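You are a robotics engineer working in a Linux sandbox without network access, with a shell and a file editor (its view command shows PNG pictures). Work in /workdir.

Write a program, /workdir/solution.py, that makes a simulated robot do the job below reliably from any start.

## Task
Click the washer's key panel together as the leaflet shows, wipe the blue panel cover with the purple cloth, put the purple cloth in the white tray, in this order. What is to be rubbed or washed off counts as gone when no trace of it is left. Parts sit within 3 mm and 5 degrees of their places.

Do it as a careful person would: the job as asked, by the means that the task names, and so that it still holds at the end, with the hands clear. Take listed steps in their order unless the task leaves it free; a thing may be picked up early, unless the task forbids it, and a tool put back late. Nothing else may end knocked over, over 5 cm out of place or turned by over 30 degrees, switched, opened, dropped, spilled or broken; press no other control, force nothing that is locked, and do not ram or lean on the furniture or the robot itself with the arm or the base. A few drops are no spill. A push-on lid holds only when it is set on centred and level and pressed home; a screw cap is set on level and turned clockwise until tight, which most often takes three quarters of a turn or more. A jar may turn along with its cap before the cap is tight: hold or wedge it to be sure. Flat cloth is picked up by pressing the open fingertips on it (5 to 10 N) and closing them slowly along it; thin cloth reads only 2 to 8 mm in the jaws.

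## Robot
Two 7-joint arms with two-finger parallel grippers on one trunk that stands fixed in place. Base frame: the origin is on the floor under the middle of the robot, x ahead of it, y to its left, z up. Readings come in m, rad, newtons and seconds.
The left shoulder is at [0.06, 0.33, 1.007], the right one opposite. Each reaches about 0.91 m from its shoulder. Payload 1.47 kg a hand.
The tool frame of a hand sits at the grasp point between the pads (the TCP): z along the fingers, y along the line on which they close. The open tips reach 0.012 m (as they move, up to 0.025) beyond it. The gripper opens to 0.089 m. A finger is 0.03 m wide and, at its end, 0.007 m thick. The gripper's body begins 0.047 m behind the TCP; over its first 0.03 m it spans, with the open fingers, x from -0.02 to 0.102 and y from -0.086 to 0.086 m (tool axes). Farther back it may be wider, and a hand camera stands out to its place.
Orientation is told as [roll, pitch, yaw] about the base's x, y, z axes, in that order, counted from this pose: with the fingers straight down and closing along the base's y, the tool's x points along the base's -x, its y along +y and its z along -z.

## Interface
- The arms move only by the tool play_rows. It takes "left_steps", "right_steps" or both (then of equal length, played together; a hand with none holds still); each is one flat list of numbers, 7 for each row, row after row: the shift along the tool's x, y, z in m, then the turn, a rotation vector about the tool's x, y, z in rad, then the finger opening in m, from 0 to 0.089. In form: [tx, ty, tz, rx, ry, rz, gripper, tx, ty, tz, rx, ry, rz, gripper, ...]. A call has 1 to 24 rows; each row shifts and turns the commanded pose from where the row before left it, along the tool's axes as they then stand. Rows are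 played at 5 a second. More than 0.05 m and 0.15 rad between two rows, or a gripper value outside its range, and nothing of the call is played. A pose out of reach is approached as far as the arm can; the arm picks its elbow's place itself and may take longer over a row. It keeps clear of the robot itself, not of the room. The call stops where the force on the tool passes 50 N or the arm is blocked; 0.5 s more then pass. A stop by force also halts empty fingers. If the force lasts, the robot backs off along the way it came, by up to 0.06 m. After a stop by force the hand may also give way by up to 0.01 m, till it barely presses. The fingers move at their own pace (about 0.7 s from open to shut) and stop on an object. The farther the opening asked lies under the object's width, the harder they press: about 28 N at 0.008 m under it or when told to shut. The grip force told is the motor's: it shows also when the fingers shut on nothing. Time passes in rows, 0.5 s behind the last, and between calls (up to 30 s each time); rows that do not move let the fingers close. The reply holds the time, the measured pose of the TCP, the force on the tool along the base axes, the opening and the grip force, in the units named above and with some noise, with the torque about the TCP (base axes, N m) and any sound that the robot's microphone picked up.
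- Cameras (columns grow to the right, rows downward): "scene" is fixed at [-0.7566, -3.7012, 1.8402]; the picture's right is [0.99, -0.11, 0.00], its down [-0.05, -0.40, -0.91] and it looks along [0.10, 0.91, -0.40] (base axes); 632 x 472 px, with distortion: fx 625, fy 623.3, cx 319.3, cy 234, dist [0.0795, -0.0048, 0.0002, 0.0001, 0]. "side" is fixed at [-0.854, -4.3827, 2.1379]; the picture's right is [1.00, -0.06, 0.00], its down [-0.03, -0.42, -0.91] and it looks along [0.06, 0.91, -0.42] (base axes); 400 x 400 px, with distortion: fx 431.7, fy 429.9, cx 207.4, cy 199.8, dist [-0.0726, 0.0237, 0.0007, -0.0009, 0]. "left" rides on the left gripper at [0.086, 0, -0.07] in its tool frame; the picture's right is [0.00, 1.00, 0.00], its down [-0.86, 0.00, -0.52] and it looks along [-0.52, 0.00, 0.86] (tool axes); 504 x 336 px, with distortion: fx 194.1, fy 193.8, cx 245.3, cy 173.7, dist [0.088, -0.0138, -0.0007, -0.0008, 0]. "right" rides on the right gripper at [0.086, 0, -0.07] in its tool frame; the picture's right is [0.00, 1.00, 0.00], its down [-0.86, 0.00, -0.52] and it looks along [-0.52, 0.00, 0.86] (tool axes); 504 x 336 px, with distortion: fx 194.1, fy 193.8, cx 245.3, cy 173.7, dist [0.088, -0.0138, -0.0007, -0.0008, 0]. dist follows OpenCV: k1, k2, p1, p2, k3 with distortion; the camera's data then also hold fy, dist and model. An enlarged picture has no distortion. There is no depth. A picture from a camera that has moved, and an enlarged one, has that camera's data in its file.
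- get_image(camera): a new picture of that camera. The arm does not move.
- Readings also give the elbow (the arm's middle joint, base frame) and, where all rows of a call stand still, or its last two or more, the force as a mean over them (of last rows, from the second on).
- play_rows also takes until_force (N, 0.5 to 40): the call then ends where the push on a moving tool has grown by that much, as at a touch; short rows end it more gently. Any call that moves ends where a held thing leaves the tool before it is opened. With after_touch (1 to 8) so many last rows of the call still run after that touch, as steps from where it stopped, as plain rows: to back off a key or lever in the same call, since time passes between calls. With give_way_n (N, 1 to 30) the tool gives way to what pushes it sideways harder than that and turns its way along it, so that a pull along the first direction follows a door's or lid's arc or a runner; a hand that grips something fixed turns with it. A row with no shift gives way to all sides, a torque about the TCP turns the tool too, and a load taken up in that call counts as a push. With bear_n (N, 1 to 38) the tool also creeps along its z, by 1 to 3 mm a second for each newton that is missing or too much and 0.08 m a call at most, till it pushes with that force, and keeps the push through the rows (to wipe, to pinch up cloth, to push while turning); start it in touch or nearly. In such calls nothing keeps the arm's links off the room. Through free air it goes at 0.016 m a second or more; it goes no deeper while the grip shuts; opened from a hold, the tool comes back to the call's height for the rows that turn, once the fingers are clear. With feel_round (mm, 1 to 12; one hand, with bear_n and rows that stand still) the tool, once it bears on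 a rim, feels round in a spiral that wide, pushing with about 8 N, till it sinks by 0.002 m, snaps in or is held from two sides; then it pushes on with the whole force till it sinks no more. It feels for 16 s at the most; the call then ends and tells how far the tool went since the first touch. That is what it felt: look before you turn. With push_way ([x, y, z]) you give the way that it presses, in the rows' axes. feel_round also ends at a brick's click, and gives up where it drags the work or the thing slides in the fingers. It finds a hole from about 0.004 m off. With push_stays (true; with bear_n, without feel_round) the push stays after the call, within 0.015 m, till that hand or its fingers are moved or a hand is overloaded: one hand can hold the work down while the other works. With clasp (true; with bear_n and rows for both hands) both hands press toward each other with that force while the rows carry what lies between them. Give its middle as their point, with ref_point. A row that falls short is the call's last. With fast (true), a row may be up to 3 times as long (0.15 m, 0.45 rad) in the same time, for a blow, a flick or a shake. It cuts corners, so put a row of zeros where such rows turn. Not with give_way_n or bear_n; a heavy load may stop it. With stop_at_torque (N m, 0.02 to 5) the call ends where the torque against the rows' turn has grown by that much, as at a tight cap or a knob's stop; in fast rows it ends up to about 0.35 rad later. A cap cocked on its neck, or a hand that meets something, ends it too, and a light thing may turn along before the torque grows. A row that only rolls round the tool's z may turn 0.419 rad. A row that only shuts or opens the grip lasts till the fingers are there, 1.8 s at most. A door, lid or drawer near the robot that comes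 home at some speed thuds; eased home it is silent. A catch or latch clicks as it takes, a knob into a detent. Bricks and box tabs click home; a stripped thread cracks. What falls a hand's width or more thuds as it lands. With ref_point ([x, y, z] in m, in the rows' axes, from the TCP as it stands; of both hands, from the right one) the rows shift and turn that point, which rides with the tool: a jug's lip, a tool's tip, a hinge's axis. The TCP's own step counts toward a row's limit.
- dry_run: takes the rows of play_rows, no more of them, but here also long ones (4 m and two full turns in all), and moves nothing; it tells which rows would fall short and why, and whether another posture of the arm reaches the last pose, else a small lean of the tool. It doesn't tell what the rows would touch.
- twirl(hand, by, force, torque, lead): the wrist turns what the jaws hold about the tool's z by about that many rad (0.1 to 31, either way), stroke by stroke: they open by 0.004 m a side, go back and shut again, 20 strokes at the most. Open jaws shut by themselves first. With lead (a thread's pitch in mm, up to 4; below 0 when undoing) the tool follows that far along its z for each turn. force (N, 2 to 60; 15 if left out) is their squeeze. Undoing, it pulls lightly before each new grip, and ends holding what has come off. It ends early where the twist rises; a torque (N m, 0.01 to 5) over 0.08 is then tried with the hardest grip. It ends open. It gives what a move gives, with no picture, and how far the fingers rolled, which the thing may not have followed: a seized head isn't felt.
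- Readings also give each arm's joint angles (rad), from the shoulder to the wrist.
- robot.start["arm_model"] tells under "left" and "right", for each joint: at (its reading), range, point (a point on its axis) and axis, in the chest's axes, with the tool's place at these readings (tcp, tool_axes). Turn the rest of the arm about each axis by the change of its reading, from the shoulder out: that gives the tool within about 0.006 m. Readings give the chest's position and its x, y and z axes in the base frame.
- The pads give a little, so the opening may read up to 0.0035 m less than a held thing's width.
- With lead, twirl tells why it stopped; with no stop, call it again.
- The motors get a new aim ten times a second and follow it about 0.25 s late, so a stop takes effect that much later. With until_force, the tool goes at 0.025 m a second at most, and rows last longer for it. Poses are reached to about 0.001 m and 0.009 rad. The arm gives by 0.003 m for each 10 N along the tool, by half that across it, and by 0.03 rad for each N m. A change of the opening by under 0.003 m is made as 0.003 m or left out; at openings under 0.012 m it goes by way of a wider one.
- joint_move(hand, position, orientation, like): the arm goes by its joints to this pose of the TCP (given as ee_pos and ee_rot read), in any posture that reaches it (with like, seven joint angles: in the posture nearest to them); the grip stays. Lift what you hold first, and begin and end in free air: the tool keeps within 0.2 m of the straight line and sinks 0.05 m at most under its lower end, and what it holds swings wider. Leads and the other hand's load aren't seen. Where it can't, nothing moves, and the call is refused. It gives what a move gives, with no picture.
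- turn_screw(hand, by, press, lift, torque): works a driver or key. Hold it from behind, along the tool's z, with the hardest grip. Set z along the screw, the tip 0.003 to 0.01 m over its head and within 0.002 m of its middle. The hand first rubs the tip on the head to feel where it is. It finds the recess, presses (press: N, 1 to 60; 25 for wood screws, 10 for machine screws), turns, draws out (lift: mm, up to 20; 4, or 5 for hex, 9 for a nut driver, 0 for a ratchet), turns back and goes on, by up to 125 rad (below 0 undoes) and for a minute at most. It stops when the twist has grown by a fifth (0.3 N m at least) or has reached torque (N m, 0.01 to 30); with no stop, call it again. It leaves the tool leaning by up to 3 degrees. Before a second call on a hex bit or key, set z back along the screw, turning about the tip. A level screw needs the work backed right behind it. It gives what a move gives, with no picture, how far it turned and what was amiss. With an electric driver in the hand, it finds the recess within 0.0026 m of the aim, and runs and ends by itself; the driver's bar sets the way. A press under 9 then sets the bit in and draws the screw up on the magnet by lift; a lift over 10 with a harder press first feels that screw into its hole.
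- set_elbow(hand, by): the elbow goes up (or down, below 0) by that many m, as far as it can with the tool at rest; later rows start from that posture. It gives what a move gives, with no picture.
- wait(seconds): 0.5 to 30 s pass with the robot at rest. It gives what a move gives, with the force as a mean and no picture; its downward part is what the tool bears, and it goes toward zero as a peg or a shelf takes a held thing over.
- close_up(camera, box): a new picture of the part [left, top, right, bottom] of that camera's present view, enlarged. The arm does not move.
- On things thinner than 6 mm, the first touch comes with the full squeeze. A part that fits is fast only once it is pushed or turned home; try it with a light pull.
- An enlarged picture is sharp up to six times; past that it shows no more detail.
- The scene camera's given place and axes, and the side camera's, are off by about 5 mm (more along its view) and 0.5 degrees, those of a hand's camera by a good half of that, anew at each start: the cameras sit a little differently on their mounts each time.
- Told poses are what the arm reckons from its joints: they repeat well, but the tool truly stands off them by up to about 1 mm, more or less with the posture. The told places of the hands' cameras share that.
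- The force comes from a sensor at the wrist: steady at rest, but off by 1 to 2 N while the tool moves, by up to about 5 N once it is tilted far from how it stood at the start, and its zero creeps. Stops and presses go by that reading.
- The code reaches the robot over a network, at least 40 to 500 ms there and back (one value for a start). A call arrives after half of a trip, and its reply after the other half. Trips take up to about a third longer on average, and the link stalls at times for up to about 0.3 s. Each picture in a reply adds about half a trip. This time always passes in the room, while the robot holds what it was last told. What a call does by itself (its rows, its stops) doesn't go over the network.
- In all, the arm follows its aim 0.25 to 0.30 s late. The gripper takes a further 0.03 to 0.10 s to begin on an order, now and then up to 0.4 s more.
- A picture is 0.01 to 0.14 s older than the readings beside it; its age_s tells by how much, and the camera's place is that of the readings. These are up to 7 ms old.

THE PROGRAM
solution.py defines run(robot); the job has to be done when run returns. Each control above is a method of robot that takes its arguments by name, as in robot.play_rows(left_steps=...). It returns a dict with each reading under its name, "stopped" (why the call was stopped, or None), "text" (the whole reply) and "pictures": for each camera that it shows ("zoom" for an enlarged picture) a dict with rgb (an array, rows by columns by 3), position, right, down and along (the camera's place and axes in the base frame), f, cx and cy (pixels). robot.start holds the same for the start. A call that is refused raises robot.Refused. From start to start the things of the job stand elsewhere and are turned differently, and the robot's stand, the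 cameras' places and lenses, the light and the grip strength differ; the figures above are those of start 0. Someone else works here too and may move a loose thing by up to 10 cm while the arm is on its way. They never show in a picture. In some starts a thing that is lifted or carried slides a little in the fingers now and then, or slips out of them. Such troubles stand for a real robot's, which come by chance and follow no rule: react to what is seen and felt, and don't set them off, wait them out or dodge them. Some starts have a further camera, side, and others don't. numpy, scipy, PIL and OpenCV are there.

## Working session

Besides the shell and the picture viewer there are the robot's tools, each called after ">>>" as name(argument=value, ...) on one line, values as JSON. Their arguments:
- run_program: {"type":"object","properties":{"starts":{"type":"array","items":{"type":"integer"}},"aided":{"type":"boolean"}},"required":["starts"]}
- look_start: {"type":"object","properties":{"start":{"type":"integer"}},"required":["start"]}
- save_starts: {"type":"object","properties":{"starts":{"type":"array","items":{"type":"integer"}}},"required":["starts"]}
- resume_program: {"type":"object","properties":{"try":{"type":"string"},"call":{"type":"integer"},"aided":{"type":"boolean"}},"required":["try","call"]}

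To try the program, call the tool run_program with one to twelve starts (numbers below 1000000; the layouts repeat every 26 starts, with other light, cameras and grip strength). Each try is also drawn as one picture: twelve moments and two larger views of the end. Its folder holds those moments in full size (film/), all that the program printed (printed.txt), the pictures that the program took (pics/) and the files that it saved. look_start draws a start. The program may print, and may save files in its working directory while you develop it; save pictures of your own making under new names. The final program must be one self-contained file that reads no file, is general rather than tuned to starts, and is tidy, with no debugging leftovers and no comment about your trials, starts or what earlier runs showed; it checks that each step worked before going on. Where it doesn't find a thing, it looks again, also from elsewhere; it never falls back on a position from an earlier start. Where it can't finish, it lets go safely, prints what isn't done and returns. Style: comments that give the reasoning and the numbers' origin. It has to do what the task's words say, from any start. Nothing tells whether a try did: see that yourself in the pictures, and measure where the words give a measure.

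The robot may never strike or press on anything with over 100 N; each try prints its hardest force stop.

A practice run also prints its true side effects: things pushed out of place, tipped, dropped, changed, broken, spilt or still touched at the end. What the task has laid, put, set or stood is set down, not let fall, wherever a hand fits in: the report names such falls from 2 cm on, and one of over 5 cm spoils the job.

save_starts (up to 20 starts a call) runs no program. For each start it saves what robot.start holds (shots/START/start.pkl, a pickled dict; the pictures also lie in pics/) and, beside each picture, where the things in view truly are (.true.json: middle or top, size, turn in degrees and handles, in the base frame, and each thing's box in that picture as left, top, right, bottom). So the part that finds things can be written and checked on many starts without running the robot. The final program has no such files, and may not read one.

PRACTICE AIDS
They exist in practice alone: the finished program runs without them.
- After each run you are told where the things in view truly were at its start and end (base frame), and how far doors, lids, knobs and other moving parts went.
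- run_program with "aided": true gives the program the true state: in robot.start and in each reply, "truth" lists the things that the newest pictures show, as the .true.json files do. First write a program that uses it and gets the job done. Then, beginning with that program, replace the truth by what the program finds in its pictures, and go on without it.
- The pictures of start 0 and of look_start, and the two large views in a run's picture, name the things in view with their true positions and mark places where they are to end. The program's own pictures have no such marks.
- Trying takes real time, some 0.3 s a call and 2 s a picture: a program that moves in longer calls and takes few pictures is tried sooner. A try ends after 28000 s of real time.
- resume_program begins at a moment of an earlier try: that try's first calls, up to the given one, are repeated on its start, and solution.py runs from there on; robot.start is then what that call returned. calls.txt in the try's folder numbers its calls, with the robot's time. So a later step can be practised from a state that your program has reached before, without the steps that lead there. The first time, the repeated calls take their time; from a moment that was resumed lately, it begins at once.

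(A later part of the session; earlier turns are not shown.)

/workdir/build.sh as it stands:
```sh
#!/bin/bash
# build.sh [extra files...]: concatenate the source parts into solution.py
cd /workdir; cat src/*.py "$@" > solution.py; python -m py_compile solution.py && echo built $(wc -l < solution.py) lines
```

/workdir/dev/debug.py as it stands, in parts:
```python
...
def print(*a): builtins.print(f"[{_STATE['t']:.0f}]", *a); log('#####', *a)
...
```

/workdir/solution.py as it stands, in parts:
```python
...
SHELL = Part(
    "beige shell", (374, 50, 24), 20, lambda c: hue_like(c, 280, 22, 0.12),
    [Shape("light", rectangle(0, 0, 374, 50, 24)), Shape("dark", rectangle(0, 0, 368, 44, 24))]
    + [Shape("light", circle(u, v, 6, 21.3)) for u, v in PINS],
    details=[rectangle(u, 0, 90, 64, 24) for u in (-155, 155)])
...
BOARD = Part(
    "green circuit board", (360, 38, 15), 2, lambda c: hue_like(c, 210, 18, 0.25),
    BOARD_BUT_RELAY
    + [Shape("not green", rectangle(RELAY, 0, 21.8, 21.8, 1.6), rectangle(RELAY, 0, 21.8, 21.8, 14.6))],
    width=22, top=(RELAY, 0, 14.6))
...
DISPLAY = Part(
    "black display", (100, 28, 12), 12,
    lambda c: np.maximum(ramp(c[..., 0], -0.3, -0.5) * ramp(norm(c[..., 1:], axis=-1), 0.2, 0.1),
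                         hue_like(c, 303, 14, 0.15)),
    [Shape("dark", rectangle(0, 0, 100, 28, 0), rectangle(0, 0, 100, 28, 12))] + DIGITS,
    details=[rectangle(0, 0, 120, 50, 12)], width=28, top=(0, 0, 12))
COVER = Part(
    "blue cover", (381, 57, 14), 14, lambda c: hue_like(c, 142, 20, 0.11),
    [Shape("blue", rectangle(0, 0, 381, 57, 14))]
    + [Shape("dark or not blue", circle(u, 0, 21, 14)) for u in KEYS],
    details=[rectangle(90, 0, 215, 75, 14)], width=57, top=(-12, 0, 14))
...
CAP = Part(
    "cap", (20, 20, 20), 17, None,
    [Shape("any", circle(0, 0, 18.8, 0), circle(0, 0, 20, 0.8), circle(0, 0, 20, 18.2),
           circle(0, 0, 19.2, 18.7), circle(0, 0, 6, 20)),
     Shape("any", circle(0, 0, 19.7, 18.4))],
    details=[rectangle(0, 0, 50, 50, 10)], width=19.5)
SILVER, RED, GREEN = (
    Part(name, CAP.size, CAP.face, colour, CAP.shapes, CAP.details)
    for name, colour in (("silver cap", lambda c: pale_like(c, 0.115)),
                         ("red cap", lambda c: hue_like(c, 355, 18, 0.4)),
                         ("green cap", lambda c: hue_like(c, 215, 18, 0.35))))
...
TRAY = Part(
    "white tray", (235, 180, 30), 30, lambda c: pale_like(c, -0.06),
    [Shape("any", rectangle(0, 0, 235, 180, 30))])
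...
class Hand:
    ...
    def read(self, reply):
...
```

```bash
cd /workdir && cat src/f_job.py
```

```text
# ------------------------------------------------------------------------------------ the job

TRIES = 12   # for each step

# Heights of the undersides when home: w of the shell, of the board, of the shell, of the cover.
BOARD_SEAT, DISPLAY_SEAT, COVER_SEAT, CAP_SEAT = 8.5, 2, 13.5, 3


def lower_into_seat(hand, grip, shapes, hover, entered, reaches=(5, 3, 1.5, 0.8)):
    """Line the held part up at the hover pose and lower it till it is `entered` mm under it.

    The fits have about 0.6 mm of play. A part that stops short stands on a rim or a pin: it is
    rubbed round till it drops in, and else lifted and lined up anew.
    """
    part = hand.part
    ends = np.array([(-0.5, 0, 0), (0.5, 0, 0)]) * part.size[0] * MM

    def sunk():
        return -hover.place_of(hand.holding().t)[2]

    for _ in range(3):
        for looks in range(4):
            find_in_hand(hand, shapes, grip, hand.look_at(part, hand.holding()), reaches)
            off = hand.holding().carry(ends) - hover.carry(ends)
            if looks == 3 or norm(off[:, :2], axis=1).max() < 0.7 * MM and abs(off[:, 2]).max() < 1.5 * MM:
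                break
            if norm(turn_of(hand.tool_for(hover).R.T @ (hover.R @ grip.R))) > 8 * DEG:
                raise Trouble(f"the {part.name} has turned in the fingers")
            hand.nudge(hand.tool_for(hover))
        hand.touch((entered + 8) * MM)
        if sunk() < entered:
            hand.wiggle(2 * MM, 0.5 * DEG)
            hand.touch((entered + 8 - sunk()) * MM)
        if sunk() >= entered:
            return hand.release(grip.release)
        hand.rise(sunk() * MM, 0.004)
    raise Trouble(f"the {part.name} does not go into its seat")


def carry(hand, *goals):
    """Lift the held part straight to the height of the first goal, and take it through them."""
    tools = [hand.tool_for(goal) for goal in goals]
    hand.move(hand.aim.shifted(UP * max(tools[0].t[2] - hand.aim.t[2], 0.012)), *tools, step=0.02)


class Room:
    """How much bare table there is round a point, from one picture."""

    def __init__(self, shot, height, *ignored):
        self.plan = Plan(shot, height)
        self.clear = self.plan.room(*ignored)

    @staticmethod
    def round(hand, point):
        hand.travel(hand.view_of(np.array([*point[:2], hand.table]), 0.3))
        return Room(hand.look()[0], hand.table)

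    def at(self, points, enough):
        """Up to 1 if all points are `enough` away from anything; below 0, the share that are blocked."""
        clear = self.clear[self.plan.cells(points)]
        return min(clear.min() / enough, 1) - (clear == 0).mean()

    def under(self, pose, half_length, half_width):
        u, v = np.meshgrid(np.linspace(-1, 1, 15) * half_length, np.linspace(-1, 1, 9) * half_width)
        return self.at(pose.carry(np.column_stack([u.ravel(), v.ravel(), 0 * u.ravel()]) * MM), 0.012)

    def for_fingers(self, tool, opening):
        """Only what of the fingers comes lower than a cap's top counts."""
        points = tool.carry(np.array([(x, side * (opening / 2 + y), tip_reach(opening) - z)
                                      for x in np.linspace(-0.015, 0.015, 7) for y in (0.002, 0.007)
                                      for z in (0, 0.01, 0.02) for side in (1, -1)]))
        low = points[:, 2] < self.plan.points[0, 0, 2] + 0.012
        return self.at(points[low], 0.004) if low.any() else 1


def slide_clear(hand, part, pose):
    """Slide a long part 30 mm: off what it leans on, else toward the side with more room."""
    room = Room.round(hand, pose.t)
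    level = pose.levelled()

    def merit(side):
        beside = level.moved(v=side * (part.size[1] / 2 + 25))
        downhill = -side * pose.R[2, 1] if pose.slant > 8 * DEG else 0
        return downhill, room.under(beside, part.size[0] / 2, 15) - 3 * beside.t[0]   # nearer is better

    way = max((1, -1), key=merit) * 0.03 * level.R[:, 1]
    hand.drag(pose.at(*part.top), attitude(0, 30 * DEG), 0, way)
    hand.rise(0.02)


def rests_in(pose, seat, proud, angle):
    """Whether a part is in its seat, at most so many mm too high and degrees askew."""
    u, v, w = seat.place_of(pose.t)
    return np.hypot(u, v) < 2.5 and -3 < w < proud and pose.near(seat, 1, angle * DEG)


class Job:
    def __init__(self, robot):
        self.robot = robot
        self.left, self.right = Hand(robot, "left"), Hand(robot, "right")
        self.left.other, self.right.other = self.right, self.left
        self.shell = self.board = self.display = self.cover = self.tray = None   # as last seen
        self.missed = None   # where the fingers have just failed to take a part
        self.mishaps = 0     # in the present step

    def insist(self, step, *args):
        """Do a step. Each one begins by looking, so after a mishap it can simply start over."""
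        for self.mishaps in range(TRIES):
            try:
                return step(*args)
            except (Trouble, self.robot.Refused) as trouble:
                print(f"  {trouble}")
                for hand in (self.left, self.right):
                    hand.withdraw()
        raise Trouble(f"{TRIES} tries have failed")

    def prepare(self):
        for hand in (self.left, self.right):
            hand.face_forward()
        for hand in (self.left, self.right):
            self.insist(calibrate, hand)

    def pick_up(self, hand, pose, grip):
        """Take a long part. If the fingers cannot get round it where it lies, slide it clear."""
        ways = [way for way in (pose, pose.levelled()) if hand.spare_reach(grip.tool(way)) > -3 * MM]
        if not ways or self.missed and pose.near(self.missed, 0.015):
            self.missed = None
            slide_clear(hand, grip.part, pose)
            raise Trouble(f"the {grip.part.name} had to be slid clear first")
        self.missed = pose
        hand.take(ways[0], grip)
        self.missed = None

    def measure_shell(self):
        """The shell has a millimetre of play in its jig, so it is measured anew for each part."""
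        hand, stance = self.left, from_above(self.left, SHELL, 0.18)
        if not self.shell:
            self.shell = find(hand, SHELL, stance).levelled()
            return
        hand.travel(stance(self.shell))
        fit = Fit(SHELL.shapes, self.shell, hand.look_at(SHELL, self.shell), LEVEL, (3, 1.5, 0.8))
        if fit.sure:   # else a part lies on it
            self.shell = fit.pose.levelled()

    # ---- the board

    def fit_board(self):
        hand = self.left
        self.measure_shell()
        seat = self.shell.moved(w=BOARD_SEAT)
        board = find(hand, BOARD, BOARD_GRIP.stance)
        if not rests_in(board, seat, 2.5, 1.5):
            self.pick_up(hand, board, BOARD_GRIP)
            hover = self.shell.moved(w=28)   # 4 mm over the rim
            carry(hand, hover.moved(w=5), hover)
            lower_into_seat(hand, BOARD_GRIP, BOARD_BUT_RELAY, hover, 15)   # on the pins it has sunk 7
            board = find(hand, BOARD, BOARD_GRIP.stance, seat)
            if not rests_in(board, seat, 2.5, 1.5):
                raise Trouble("the board does not lie down on its pins")
        self.board = board.levelled()

    # ---- the display

    def for_left_hand(self, display):
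        """Whether the left hand can take the display, or at least slide it within the jig."""
        if not display:
            return False
        u, v, _ = self.shell.place_of(display.t)
        return u < 0 and abs(v) < 60 or self.left.spare_reach(DISPLAY_GRIP.stance(display)) > 0

    def hand_over_display(self):
        """Only the left hand reaches the header: the right one lays the display where both reach."""
        hand = self.right
        room = Room.round(hand, self.shell.at(100, -140))
        self.display = display = find(hand, DISPLAY, from_above(hand, DISPLAY, 0.17), self.display)
        if self.for_left_hand(display):
            return
        # Far out, the hand has to tilt and point away from the shoulder. It may then come down
        # askew, with the jaws wider: closing, they turn the light display straight.
        ways = [(display.turned(UP * skew * DEG), Grip(DISPLAY, heading, tilt, (-6 * np.cos(heading * DEG), 0, 2),
                                                       45 + abs(skew)), abs(skew) + abs(tilt - 8) / 2)
                for heading in (180, 0) for skew in (0, -15, 15, -30, 30, -42, 42) for tilt in (0, 10, 20, 32, 45)]
        pose, grip, _ = max(ways, key=lambda way: (min(hand.spare_reach(way[1].tool(way[0])), 0.008), -way[2]))

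        def merit(spot):
            free = room.under(spot, 55, 32)
            left = min(self.left.spare_reach(DISPLAY_GRIP.stance(spot)), 0.015)
            return (min(hand.spare_reach(grip.tool(spot)), 0.012), min(free, 0),
                    100 * left + free - 2 * norm(spot.t - self.shell.t) - abs(spot.yaw - self.shell.yaw))

        spot = max((Pose.flat(x, y, hand.table, self.shell.yaw + swing * DEG) for x in np.arange(0.55, 0.73, 0.01)
                    for y in np.arange(-0.3, 0.06, 0.02) for swing in (0, -12, 12, 25)), key=merit)
        hand.travel(hand.lifted(grip.tool(pose), 0.09), grip.opening)
        self.pick_up(hand, pose, grip)
        corner = np.minimum([spot.t[0], display.t[1]], self.shell.at(260, -90)[:2])   # round the shell's end
        carry(hand, Pose.flat(*corner, hand.table + 0.03, spot.yaw), spot.moved(w=30), spot.moved(w=10))
        hand.set_down(grip.release)
        self.display = spot

    def measure_header(self):
        """Where the display belongs. The board has some play, so it is measured round its header."""
        hand = self.left
        hand.travel(DISPLAY_GRIP.stance(self.board.moved(HEADER - 30, 0, 8)))
        shots = hand.look(self.board.carry(rectangle(HEADER, 0, 130, 60, 8)))
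        board = Fit(BOARD.shapes, self.board, shots, LEVEL, (3, 1.5, 0.8))
        if board.sure:   # else the display lies on it
            self.board = board.pose.levelled()
        return self.board.moved(HEADER, 0, DISPLAY_SEAT)

    def see_display(self):
        guess, self.display = self.display, None   # if this hand does not find it, the other looks next
        self.display = find(self.left, DISPLAY, DISPLAY_GRIP.stance, guess)
        return self.display

    def fit_display(self):
        hand = self.left
        for _ in range(3):   # from far out it may take two moves
            if not self.for_left_hand(self.display):
                self.hand_over_display()
        seat = self.measure_header()
        u, v, w = seat.place_of(self.see_display().at(w=12))
        if abs(u) > 60 or abs(v) > 18 or w > 24 or abs(wrap(self.display.yaw - seat.yaw)) > 20 * DEG:
            self.pick_up(hand, self.display, DISPLAY_GRIP)
            hover, self.display = seat.moved(w=17), seat   # 3 mm over the shell's rim
            carry(hand, hover.moved(w=5), hover)
            lower_into_seat(hand, DISPLAY_GRIP, DIGITS, hover, 13.8)
            hand.rise(0.0065, 0.002)
            hand.jaws(DISPLAY_GRIP.opening)   # just over the rim, in case it still clings to the pads
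            self.see_display()
        if not rests_in(self.display, seat, 3.5, 4):
            # In the shell there is no room for the fingers beside it. Draw it across the header
            # till that drops into its socket; 2 mm more make up for the arm's give.
            way = (seat.t - self.display.t) * [1, 1, 0]
            hand.drag(self.display.at(*DISPLAY.top), seat.R @ attitude(90 * DEG, 30 * DEG), 0.05,
                      way + 2 * MM * unit(way), wrap(seat.yaw - self.display.yaw))
            hand.wiggle(2 * MM, DEG)
            hand.rise(0.02)
            raise Trouble("the display lay beside its header and had to be slid on")
        if not hand.press_home(seat.at(*DISPLAY.top), seat.R @ DISPLAY_GRIP.R, (8, 14, 18, 22, 26)):   # 15 to 20 N
            raise Trouble("the display does not snap on the header")
        if not rests_in(self.see_display(), seat, 3, 4):
            raise Trouble("the display is not seen on its header")

    # ---- the cover

    def fit_cover(self):
        hand = self.left
        self.measure_shell()
        seat = self.shell.moved(w=COVER_SEAT)
        self.cover = find(hand, COVER, COVER_GRIP.stance, self.cover)
        if not rests_in(self.cover, seat, 5, 1.5):
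            self.pick_up(hand, self.cover, COVER_GRIP)
            hover = self.shell.moved(w=29)   # the display stands about level with the rim, at 24
            carry(hand, hover.moved(w=5), hover)
            self.cover = seat
            lower_into_seat(hand, COVER_GRIP, COVER.shapes, hover, 10)
        if not hand.press_home(seat.at(*COVER.top), seat.R @ COVER_GRIP.R, (8, 15, 19, 23, 27, 31)):   # takes up to 24 N
            raise Trouble("the cover does not snap on")
        self.cover = find(hand, COVER, COVER_GRIP.stance, seat)
        if not rests_in(self.cover, seat, 2.5, 1):
            raise Trouble("the cover does not sit on the shell")

    # ---- the caps

    def measure_cover(self, shots, hole):
        """Fit the cover by its outline and the holes that are still empty."""
        shapes = COVER.shapes[:1] + COVER.shapes[1 + hole:]
        fit = Fit(shapes, self.cover, shots, (3, 3, 1, 0.2, 0.2, 0.3), (4, 2, 1.2, 0.8))
        if fit.share < 0.5:
            raise Trouble("the cover is not seen on the shell")
        self.cover = fit.pose.levelled()

    def caps_in_holes(self, hole):
        """For each hole, whether a cap of the right colour stands in it; and the wide picture.
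        Round a cap's top the colour scores 0.8 or more, in an empty hole 0.2 or less."""
        hand = self.right
        hand.travel(hand.view_of(self.cover.at(90, 0, 14), 0.2))
        shots = hand.look_at(COVER, self.cover)
        self.measure_cover(shots, hole)
        rings = [self.cover.carry(circle(u, 0, 15, CAP_SEAT + 19))[None] for u in KEYS]
        return [part.colour(shots[1].colours(ring)).mean() > 0.6 for part, ring in zip(CAPS, rings)], shots[0]

    def cap_leads(self, hole, overview):
        """Places where a loose cap may be. After a mishap it may have fallen on or near the panel."""
        hand, part, top = self.right, CAPS[hole], self.cover.at(w=14)[2]
        if self.mishaps:
            for lead in sight(part, overview, top, 8):
                u, v, _ = self.cover.place_of(lead.t)
                if -10 < u < 190 and abs(v) < 30 and all(np.hypot(u - key, v) > 13 for key in KEYS[:hole]):
                    yield lead
        for shot in chain([overview] if self.mishaps else [], survey(hand)):
            for lead in sight(part, shot, hand.table, 10):
                ray = lead.at(w=part.face) - shot.pose.t
                u, v, _ = self.cover.place_of(shot.pose.t + ray * (top + 0.008 - shot.pose.t[2]) / ray[2])
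                if (abs(u) > 190 or abs(v) > 28) and lead.t[0] < 0.9:   # not the panel, nor the leaflet
                    yield lead

    def move_cap(self, cap, room):
        """One move toward a cap that stands upright in the open.

        A cap that lies is first laid across the robot's view. There the hand, facing left, can
        tilt from -18 to 60 degrees without the wrist flipping, and so rolls it by nearly a quarter
        turn; let go, it settles the rest of the way. One that is upside down is rolled twice.
        """
        hand, middle, dome = self.right, cap.at(w=10), cap.R[:, 2]
        lying = abs(dome[2]) < 0.7
        axis = np.arctan2(dome[1], dome[0]) / DEG if lying else 0
        ways = []
        for swing in range(0, 360, 90 if lying else 30):
            heading = wrap((axis + swing) * DEG) / DEG
            last = 0 if lying and swing % 180 else 90   # taken by its ends, it is laid down facing ahead
            tilts = [(15, 15), (35, 35)]
            if last == 90 and abs(heading - 90) < 35 and abs(self.cover.place_of(middle)[1]) > 125:
                tilts += [(-18, 60), (60, -18)]
            for first, second in tilts:
                # The lowest edge goes to the table, and the pads reach 4 mm past the cap's middle.
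                grip = Grip(CAP, 0, first, ((4 - 10 * np.cos(first * DEG)) / np.sin(first * DEG), 0, 0), 32)
                pose = Pose.flat(*middle - 0.01 * UP, heading * DEG)
                roll = np.array([0, first - second, 0]) * DEG
                gain = (turn(roll) @ pose.R.T @ dome - dome)[2]
                merit = (min(hand.spare_reach(grip.tool(pose)), 0), min(room.for_fingers(grip.tool(pose), 0.032), 0.4),
                         round(gain, 1), min(hand.wrist_bend(grip.tool(pose)), 0.25), last, -abs(heading - 45))
                ways.append((merit, pose, grip, last, roll))
        ways.sort(key=lambda way: way[0], reverse=True)
        _, pose, grip, last, roll = ways[1 if self.missed and cap.near(self.missed, 0.02) else 0]
        room = Room.round(hand, self.cover.at(70, -170))
        spot = max((Pose.flat(*self.cover.at(u, v)[:2], hand.table, last * DEG)
                    for v in (-165, -180, -150, -195) for u in (70, 50, 90, 30, 110, 10)),
                   key=lambda spot: room.under(spot, 30, 30)).turned(roll, (0, 0, 10))
        hand.travel(hand.lifted(grip.tool(pose), 0.09), grip.opening)
        self.missed = cap
        hand.take(pose, grip)
        self.missed = None
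        high = spot.shifted(0.055 * UP)   # over the panel
        carry(hand, high, spot.shifted(0.01 * UP))
        hand.set_down(grip.opening)
        return Pose.flat(*spot.at(w=10)[:2], hand.table)

    def take_cap(self, hole, overview):
        hand, part = self.right, CAPS[hole]
        for lead in self.cap_leads(hole, overview):
            for _ in range(5):
                found = measure_cap(hand, part, lead)
                if not found:
                    break
                cap, shot = found
                room = Room(shot, hand.table + 0.01, cap.at(w=10), 0.018)

                def merit(way):
                    tool = CAP_GRIP.tool(way)
                    return (min(hand.spare_reach(tool), 0), room.for_fingers(tool, CAP_GRIP.opening),
                            min(hand.wrist_bend(tool), 0.25), -abs(way.yaw))

                way = max((Pose.flat(*cap.t, heading * DEG) for heading in range(-105, 91, 15)), key=merit)
                if cap.slant < 10 * DEG and min(merit(way)[:2]) >= 0 and not (self.missed and cap.near(self.missed, 0.01)):
                    self.missed = cap
                    hand.take(way, CAP_GRIP)
                    self.missed = None
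                    return
                print(f"  the {part.name} has to be set upright in the open first")
                lead = self.move_cap(cap, room)
        raise Trouble(f"no loose {part.name} is to be found")

    def insert_cap(self, hole):
        hand, u = self.right, KEYS[hole]
        # Straight in from the front, 8 mm over the cover, so it passes no fitted cap.
        carry(hand, Pose.flat(*self.cover.at(u, -85, 22)), Pose.flat(*self.cover.at(u, 0, 23)))
        shots = hand.look_at(CAP, hand.holding(), self.cover.carry(rectangle(u + 15, 0, 140, 70, 14)))
        self.measure_cover(shots[::2], hole)
        find_in_hand(hand, CAP.shapes, CAP_GRIP, shots[1:2], (2, 1.2, 0.6))
        hover = Pose.flat(*self.cover.at(u, 0, 17))
        hand.move(hand.tool_for(hover), step=0.006)

        def sunk():
            return hover.t[2] - hand.holding().t[2]

        # The fingertips are 1 mm over the cover after 10.5 mm; on the hole's rim it stops after 3.
        if hand.touch(10.5 * MM, step=0.0015) and sunk() < 6 * MM:
            hand.wiggle(2.5 * MM)
            hand.touch(10.5 * MM - sunk(), step=0.0015)
        if sunk() < 6 * MM:
            raise Trouble("the cap does not go into its hole")
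        hand.release(CAP_GRIP.release)
        hand.rise(0.022, 0.006)

    def fit_cap(self, hole):
        filled, overview = self.caps_in_holes(hole)
        if not filled[hole]:
            self.take_cap(hole, overview)
            self.insert_cap(hole)
        top = self.cover.at(KEYS[hole], 0, CAP_SEAT + 20)
        if not self.right.press_home(top, CAP_GRIP.R, (5, 9, 13, 17, 21, 25)):   # takes 8 to 12 N
            raise Trouble(f"the {CAPS[hole].name} does not snap")

    def check_caps(self):
        if not all(self.caps_in_holes(len(KEYS))[0]):
            raise Trouble("not all caps are seen in their holes")

    # ---- the cloth

    def take_cloth(self):
        """Pinch the cloth up near its middle, with both fingertips well on it and on one level."""
        hand = self.left
        plan, depth = find_cloth(hand)
        middle = plan.points[depth > 0].mean(0)
        tips = np.array([(u, v, 0) for u in (-15, 15) for v in (-33, 0, 33)]) * MM

        def merit(way):
            place, tilt = way
            u, v, _ = self.cover.place_of(place.carry(tips)).T
            on_cover, off_jig = (abs(v) < 26) & (abs(u + 97) < 90), (abs(v) > 55) | (abs(u) > 220)
            return (min(hand.spare_reach(fingers_at(place.t, attitude(place.yaw, tilt), 0)), 0.01),
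                    on_cover.all() or off_jig.all(),
                    min(depth[plan.cells(place.carry(tips))].min(), 0.025) - 0.3 * norm(place.t - middle) - 0.01 * tilt)

        place, tilt = max(((Pose.flat(*middle + (x, y, 0), heading * DEG), tilt * DEG)
                           for x in np.arange(-3, 4) * 0.015 for y in np.arange(-3, 4) * 0.015
                           for heading in range(-90, 76, 15) for tilt in (0, 15, 30, 45)), key=merit)
        hand.travel(fingers_at(place.t + 0.05 * UP, attitude(place.yaw, tilt), 0.06), 0.06)
        hand.pinch()

    def smudges(self):
        """Look at the window past the hanging cloth, and tell where (u, v) it is not clean."""
        hand = self.left
        for u, v in ((HEADER, -85), (HEADER - 90, 0), (HEADER, -120)):
            hand.travel(hand.view_of(self.cover.at(u, v, 14), 0.21, self.cover.yaw / DEG, 26))
            shots = hand.look(self.cover.carry(rectangle(HEADER, 0, 190, 70, 14)))
            fit = Fit(COVER.shapes[:1], self.cover, shots, (2, 2, 1, 0.2, 0.2, 0.3), (3, 1.5, 0.8))
            found = smudges_on(fit.pose, shots[1])
            if found is not None:
                return found
        raise Trouble("the cover's window is hidden")

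    def wipe(self):
        """Rub along the window's end of the cover. The cloth cleans a band of over 30 mm in two
        or three strokes; three lanes of four strokes leave a good margin for faint traces."""
        hand = self.left
        if not hand.part:
            self.take_cloth()
        R = attitude(self.cover.yaw + 25 * DEG, 25 * DEG)   # along the cover as nearly as the arm reaches

        def over(u, v, w):
            return fingers_at(self.cover.at(u, v, w), R, hand.gap)

        for newtons in (6, 8, 10, 10):
            hand.move(over(HEADER, 0, 110), over(HEADER, 0, 40), step=0.02)
            zero = hand.force
            if not hand.touch(0.03):
                raise Trouble("the cloth does not meet the cover")
            hand.play(hand.still(2))
            for v in (0, 0, 13, 13, -11, -11):
                hand.bear(newtons, np.r_[hand.force[:2], zero[2]])   # anew, as the cloth flattens
                stroke = [Pose(R, [*over(u, v, 0).t[:2], hand.aim.t[2]]) for u in (-170, -40, HEADER)]
                hand.play(hand.rows(*stroke, step=0.015))
            hand.rise(0.1, 0.02)
            if not len(self.smudges()):
                return
        print("Not done: something light still shows on the cover after four rounds of wiping.")

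    def stow_cloth(self):
        """Let the cloth's ends touch down in the tray, and lay the rest over toward the middle."""
        hand = self.left
        if not hand.part:
            self.take_cloth()
        tray = find(hand, TRAY, lambda pose: hand.view_of(pose.t - (0.02, 0.07, 0), 0.3), self.tray)
        self.tray = tray = Pose.flat(*tray.t, wrap(2 * tray.yaw) / 2)
        ways = [[fingers_at(tray.at(u, v + aside, w), attitude(0, tilt * DEG), hand.gap)
                 for v, w in ((10, 135), (10, 90), (-40, 35), (-40, 4))]
                for aside in (0, -12) for u in (-5, -25, -45) for tilt in (30, 40, 50)]
        way = max(ways, key=lambda way: min(0.005, *map(hand.spare_reach, way)))
        hand.move(*way[:3], step=0.015)
        if not hand.touch(0.04, 2):
            raise Trouble("the cloth does not meet the tray's floor")
        hand.release(0.045)
        hand.rise(0.08)
        plan, depth = find_cloth(hand, tray.t)
        fit = Fit(TRAY.shapes, tray, [plan.shot], LEVEL)
        if not fit.sure or (np.abs(fit.pose.place_of(plan.points[depth > 0])[:, :2]) > np.array(TRAY.size[:2]) / 2).any():
            raise Trouble("the cloth is not all in the tray")
        hand.park()


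def run(robot):
    job = Job(robot)
    steps = [("the board on its pins", job.fit_board), ("the display on its header", job.fit_display),
             ("the cover on the shell", job.fit_cover)]
    steps += [(f"the {cap.name} in hole {hole + 1}", job.fit_cap, hole) for hole, cap in enumerate(CAPS)]
    steps += [("the check of the caps", job.check_caps), ("the cover wiped", job.wipe),
              ("the cloth in the tray", job.stow_cloth)]
    try:
        job.prepare()
        while steps:
            job.insist(*steps[0][1:])
            print("Done:", steps.pop(0)[0])
    except (Trouble, robot.Refused) as trouble:
        print(f"Giving up: {trouble}. Not done: {', '.join(step[0] for step in steps)}.")
```

```bash
cd /workdir && cat dev/debug.py dev/resume.py dev/edit.py dev/lg.sh dev/pics.py dev/lib.py dev/ex26.py; ls runs | tail -30; nproc; free -g; df -h . | tail -1
```

```text
# ======================= development wrapper (not part of the final program) =======================
import pickle, sys, os, builtins, traceback
np.set_printoptions(suppress=True, linewidth=200, precision=2)
_LOG = open('log.txt', 'w'); _STATE = dict(t=0, n=0, pic=0, truth=[], calls=0)
def log(*a): print(f"{_STATE['calls']:4d} {_STATE['t']:6.1f}", *a, file=_LOG, flush=True) if False else builtins.print(f"{_STATE['calls']:4d} {_STATE['t']:6.1f}", *a, file=_LOG, flush=True)
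def print(*a): builtins.print(f"[{_STATE['t']:.0f}]", *a); log('#####', *a)
def show(p): return f"{(p.t*1000).round(1)} {np.degrees(Rotation.from_matrix(p.R).as_euler('xyz')).round(1)}"
def _caller(skip=('play', 'move', '_play', '_fit', '_look', 'look_at', '<genexpr>', '<listcomp>', 'wrapped')):
    f = sys._getframe(2); names = []
    while f and len(names) < 2:
        if f.f_code.co_name not in skip: names.append(f.f_code.co_name)
        f = f.f_back
    return '<'.join(names)
_read0 = Hand.read
def _read(self, r):
    _read0(self, r); _STATE['t'] = r['time']; self.reply = r
    if r.get('truth'): _STATE['truth'] = r['truth']
Hand.read = _read
_play0 = Hand.play
def _play(self, rows, **k):
    who = _caller()
    try: return _play0(self, rows, **k)
    finally:
        notes = [(l[:17] if 'as much as' in l else l[:260]) for l in self.reply['text'].split('\n') if not l.startswith(('left_', 'right_', 'chest', 'time', 'head pan')) and 'joints allow' not in l]
        a = np.degrees(angles_of(self.pose.R)).round(1)
        log(f"{self.side[0].upper()} {who} n={len(rows)} p={(self.pose.t*1000).round(1)} a={a} d={((self.pose.t-self.aim.t)*1000).round(1)} gap={self.gap*1000:.1f} F={self.force} q={np.array(self.reply[self.side+'_joint angles']).round(1)} e={self.reply[self.side+'_elbow'][1]:.2f}", *notes)
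Hand.play = _play
_look0 = Hand.look
os.makedirs('shots', exist_ok=True)
def _look(self, *regions):
    shots = _look0(self, *regions); _STATE['pic'] += 1
    for s in shots: s.number = _STATE['pic']
    pickle.dump(dict(pics=[s.picture for s in shots], gap=self.gap, mount=(self.mount.R, self.mount.t), tint=self.tint, table=self.table, side=self.side, who=_caller(),
                     tool=(self.pose.R, self.pose.t), held=(self.held.R, self.held.t), part=self.part and self.part.name), open(f"shots/{_STATE['pic']:03d}.pkl", 'wb'))
    log(f"PIC {_STATE['pic']} {self.side} {_caller()}", [s.rgb.shape[:2] for s in shots[1:]])
    return shots
Hand.look = _look
_shot0 = Shot.__init__
def _shot(self, picture, *a): _shot0(self, picture, *a); self.picture = picture
Shot.__init__ = _shot
_fit0 = Fit.__init__
def _fit(self, shapes, start, shots, *a, **k):
    _fit0(self, shapes, start, shots, *a, **k)
    name = next((p.name for p in (SHELL, BOARD, DISPLAY, COVER, SILVER, TRAY) if p.shapes is shapes), 'other').split()[-1]
    log(f"   fit {name} {_caller()} {show(self.pose)} moved {show(start.inverse() @ self.pose)} share {self.share:.2f} weak {self.weakest:.2f} n {self.count}")
Fit.__init__ = _fit
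_mount0 = camera_mount
def camera_mount(s):
    m, c, miss = _mount0(s); log('MOUNT', show(m), 'cover', show(c), 'miss', round(miss, 2), len(s)); return m, c, miss
class _Counted:
    def __init__(s, robot): s._r = robot
    def __getattr__(s, n):
        v = getattr(s._r, n)
        if n in ('start', 'Refused') or not callable(v): return v
        def wrapped(**k): _STATE['calls'] += 1; return v(**k)
        return wrapped
_insist0 = Job.insist
def _insist(self, step, *a):
    r = _insist0(self, step, *a)
    pickle.dump({k: (lambda v: ('pose', v.R, v.t) if isinstance(v, Pose) else v)(v) for k, v in
                 {**{k: v for k, v in self.__dict__.items() if not isinstance(v, Hand)},
                  **{f'{h.side}.{k}': getattr(h, k) for h in (self.left, self.right) for k in ('mount', 'tint', 'table', 'opening')}}.items()}, open(f"state_{_STATE['calls']}.pkl", 'wb'))
    return r
Job.insist = _insist
_run0 = run
def run(robot): _run0(_Counted(robot))

# ---- resuming (development only)
def restore(robot, path):
    robot = _Counted(robot)
    robot._r.start.setdefault('stopped', None)
    job = Job(robot)
    for k, v in pickle.load(open('/workdir/runs/' + path, 'rb')).items():
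        v = Pose(v[1], v[2]) if isinstance(v, tuple) and v and isinstance(v[0], str) and v[0] == 'pose' else v
        o = job
        if '.' in k: side, k = k.split('.'); o = getattr(job, side)
        setattr(o, k, v)
    return job
def truth(word):
    return [(t.get('centre'), t.get('yaw'), t.get('tilt')) for t in _STATE['truth'] if word in t.get('name', '')]
def sub(p, *pairs):
    p = '/workdir/src/' + p + '.py'; s = open(p).read()
    for a, b in pairs:
        assert s.count(a) == 1, (p, s.count(a), a)
        s = s.replace(a, b)
    open(p, 'w').write(s)
def between(p, a, b, new):
    p = '/workdir/src/' + p + '.py'; s = open(p).read()
    i = s.index(a); j = s.index(b, i) if b else len(s)
    open(p, 'w').write(s[:i] + new + s[j:])
#!/bin/bash
# lg.sh RUN FROM TO [width]: the log between two robot times, fits of searches left out
awk -v a=$2 -v b=$3 '$2>=a && $2<=b' /workdir/runs/$1*/log.txt | grep -v "refine<search" | awk '/find_in_hand/{n++; if(n>3) next} !/find_in_hand/{n=0} {print}' | sed 's/  */ /g; s/\[ /[/g; s/ q=\[[^]]*\]//; s/ (right hand)//; s/ (left hand)//' | cut -c1-${4:-210}
"pics.py RUN N[.k] ... [cols=3] [w=504]: contact sheet of the program's pictures"
exec(open('/workdir/dev/lib.py').read())
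opt = dict(a.split('=') for a in sys.argv[1:] if '=' in a); args = [a for a in sys.argv[1:] if '=' not in a]; ims = []; labels = []
for a in args:
    if 'start' in a: run = a; continue
    n, _, k = a.partition('.'); p = Pic(run, int(n))
    for i, s in enumerate(p.shots):
        if k == '' or int(k) == i: ims.append(draw(s, k=1)); labels.append(f'{run[-6:]} {n}.{i} {p.who}')
sheet(ims, int(opt.get('cols', 3)), int(opt.get('w', 504)), labels=labels)
import pickle, glob, time, sys, os
for f in sorted(glob.glob('/workdir/src/*.py')): exec(open(f).read())
np.set_printoptions(suppress=True, linewidth=220, precision=2)
def show(p): return f"{(p.t*1000).round(1)} {np.degrees(Rotation.from_matrix(p.R).as_euler('xyz')).round(1)}"
def R_(run): return glob.glob(f'/workdir/runs/{run}*')[0]
class Pic:
    def __init__(s, run, n):
        d = pickle.load(open(f'{R_(run)}/shots/{n:03d}.pkl', 'rb')); s.__dict__.update(d)
        s.shots = [Shot(p, d['gap'], Pose(*d['mount']), d['tint']) for p in d['pics']]
        s.tool, s.held = Pose(*d['tool']), Pose(*d['held']); s.expected = s.tool @ s.held
def features(shapes, pose, shots):
    out = {}
    for sh in shots:
        e = find_edges(shapes, pose, sh, 0.8*MM)
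        if not e: continue
        miss = ((sh.project(pose.carry(e[0])) - e[1]) * e[2]).sum(1) / e[3]
        met = (e[4] > 0) & (abs(miss) < np.maximum(0.4*MM, 0.6/e[3]))
        for k in set(e[5]): out.setdefault(int(k), []).extend(zip(met[e[5] == k], miss[e[5] == k]*1000))
    return {k: (len(v), round(float(np.mean([a for a, b in v])), 2), round(float(np.median([b for a, b in v])), 2)) for k, v in sorted(out.items())}
def draw(shot, shapes=(), pose=None, k=1.5, w=None):
    if w: k = w/shot.rgb.shape[1]
    im = cv2.resize(shot.rgb.astype(np.uint8)[:, :, ::-1], None, fx=k, fy=k, interpolation=cv2.INTER_CUBIC)
    for sh in shapes:
        P, _ = sh.outline(pose.inverse().carry(shot.pose.t)); W = pose.carry(P)
        for (u, v), ok in zip(shot.project(W), shot.sees(W)):
            if abs(u) < 2000 and abs(v) < 2000: cv2.circle(im, (int(round(((u+.5)*k-.5)*8)), int(round(((v+.5)*k-.5)*8))), 5, (0, 255, 255) if ok else (0, 0, 255), -1, cv2.LINE_AA, 3)
    return im
def sheet(ims, cols=3, w=504, out='/workdir/pics/a.png', labels=None):
    h = int(w*2/3); cs = []
    for i, im in enumerate(ims):
        k = min(w/im.shape[1], h/im.shape[0]); im = cv2.resize(im, None, fx=k, fy=k, interpolation=cv2.INTER_AREA if k < 1 else cv2.INTER_CUBIC)[:h, :w]
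        c = np.zeros((h, w, 3), np.uint8); c[:im.shape[0], :im.shape[1]] = im
        if labels: cv2.putText(c, str(labels[i]), (4, 16), 0, 0.5, (0, 255, 255), 1)
        cs.append(c)
    while len(cs) % cols: cs.append(np.zeros_like(cs[0]))
    cv2.imwrite(out, np.vstack([np.hstack(cs[i:i+cols]) for i in range(0, len(cs), cols)]))
def drag(hand, pose, goal, w, spread, newtons=4):
    R = pose.levelled().R @ attitude(90*DEG, 30*DEG)
    if abs(angles_of(R)[0]) > 90*DEG: R = pose.levelled().R @ attitude(-90*DEG, 30*DEG)
    hand.travel(fingers_at(pose.at(w=w) + 0.012*UP, R, spread), spread)
    hand.play(hand.still(1))
    zero = hand.force
    hand.touch(0.02, 2, 0.001)
    hand.play(hand.still(2))
    hand.bear(newtons, zero)
    change = goal.levelled() @ Pose.flat(*pose.t[:2], goal.t[2], pose.yaw).inverse()
    hand.play(hand.rows(change @ hand.aim, step=0.002))
    return zero

def run(robot):
    import glob
    job = restore(robot, '030_start50/state_' + str(max(int(p.split('_')[-1][:-4]) for p in glob.glob('/workdir/runs/030_start50/state_*'))) + '.pkl')
    h = job.left
    seat = job.board.moved(HEADER, 0, DISPLAY_SEAT)
    for k in range(4):
        d = find(h, DISPLAY, DISPLAY_GRIP.stance, seat)
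        print(k, seat.place_of(d.t), (d.yaw - seat.yaw)/DEG, d.slant/DEG, truth('display'))
        if k == 3: break
        drag(h, d, seat, 12, 0.05)
        if k == 1: h.wiggle(2*MM, 1*DEG)
        h.rise(0.02)
020_start30
021_start30
021_start31
021_start32
022_start30
023_start30
023_start31
024_start31
025_start30
026_start30
027_start30
028_start1
028_start38
028_start39
028_start40
028_start41
028_start42
028_start43
028_start44
029_start40
030_start45
030_start46
030_start47
030_start48
030_start49
030_start50
030_start51
030_start52
031_start40
032_start50
2
               total        used        free      shared  buff/cache   available
Mem:               3           0           3           0           0           3
Swap:              0           0           0
/dev/vda        252G  3.9G   78G   5% /
```

```bash
cd /workdir && python - <<'E'
s=open('dev/debug.py').read()
s=s.replace("if not isinstance(v, Hand)}","if not isinstance(v, Hand) and k != 'robot'}")
s=s.replace("(SHELL, BOARD, DISPLAY, COVER, SILVER, TRAY)","(SHELL, BOARD, DISPLAY, COVER, CAP, TRAY)")
open('dev/debug.py','w').write(s)
s=open('dev/resume.py').read()
s=s.replace("        setattr(o, k, v)\n","        if k != 'robot': setattr(o, k, v)\n")
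open('dev/resume.py','w').write(s)
E
cat > dev/names.py <<'E'
"poor man's pyflakes: global names that are used but not defined, and attributes never assigned"
import ast, builtins, sys, re
src = open('/workdir/solution.py').read(); tree = ast.parse(src)
defined = set(dir(builtins))
for n in ast.walk(tree):
    if isinstance(n, (ast.FunctionDef, ast.ClassDef)): defined.add(n.name)
    if isinstance(n, ast.Name) and isinstance(n.ctx, ast.Store): defined.add(n.id)
    if isinstance(n, ast.arg): defined.add(n.arg)
    if isinstance(n, (ast.Import, ast.ImportFrom)): defined |= {(a.asname or a.name).split('.')[0] for a in n.names}
    if isinstance(n, ast.ExceptHandler) and n.name: defined.add(n.name)
used = {n.id for n in ast.walk(tree) if isinstance(n, ast.Name) and isinstance(n.ctx, ast.Load)}
print('undefined', used - defined)
attrs = {n.attr for n in ast.walk(tree) if isinstance(n, ast.Attribute) and isinstance(n.ctx, ast.Load)}
funcs = {n.name for n in ast.walk(tree) if isinstance(n, (ast.FunctionDef, ast.ClassDef))}
tops = {t.id for n in tree.body if isinstance(n, ast.Assign) for x in n.targets for t in ast.walk(x) if isinstance(t, ast.Name)}
print('unused', {f for f in funcs | tops if f not in used and f not in attrs and not f.startswith('__')})
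stored = {n.attr for n in ast.walk(tree) if isinstance(n, ast.Attribute) and isinstance(n.ctx, ast.Store)}
own = {n.attr for n in ast.walk(tree) if isinstance(n, ast.Attribute) and isinstance(n.value, ast.Name) and n.value.id in ('self','hand','job','part','grip','fit','shot','plan','room')}
print('unknown attrs', own - stored - funcs, 'stored unused', stored - attrs)
print('long lines', [(i+1, len(l)) for i, l in enumerate(src.split('\n')) if len(l) > 120])
E
./build.sh && python dev/names.py; ./build.sh dev/debug.py
```

```text
built 1612 lines
undefined set()
unused {'run'}
unknown attrs {'CELL'} stored unused set()
long lines [(1373, 121), (1471, 123), (1594, 122)]
built 1680 lines
```

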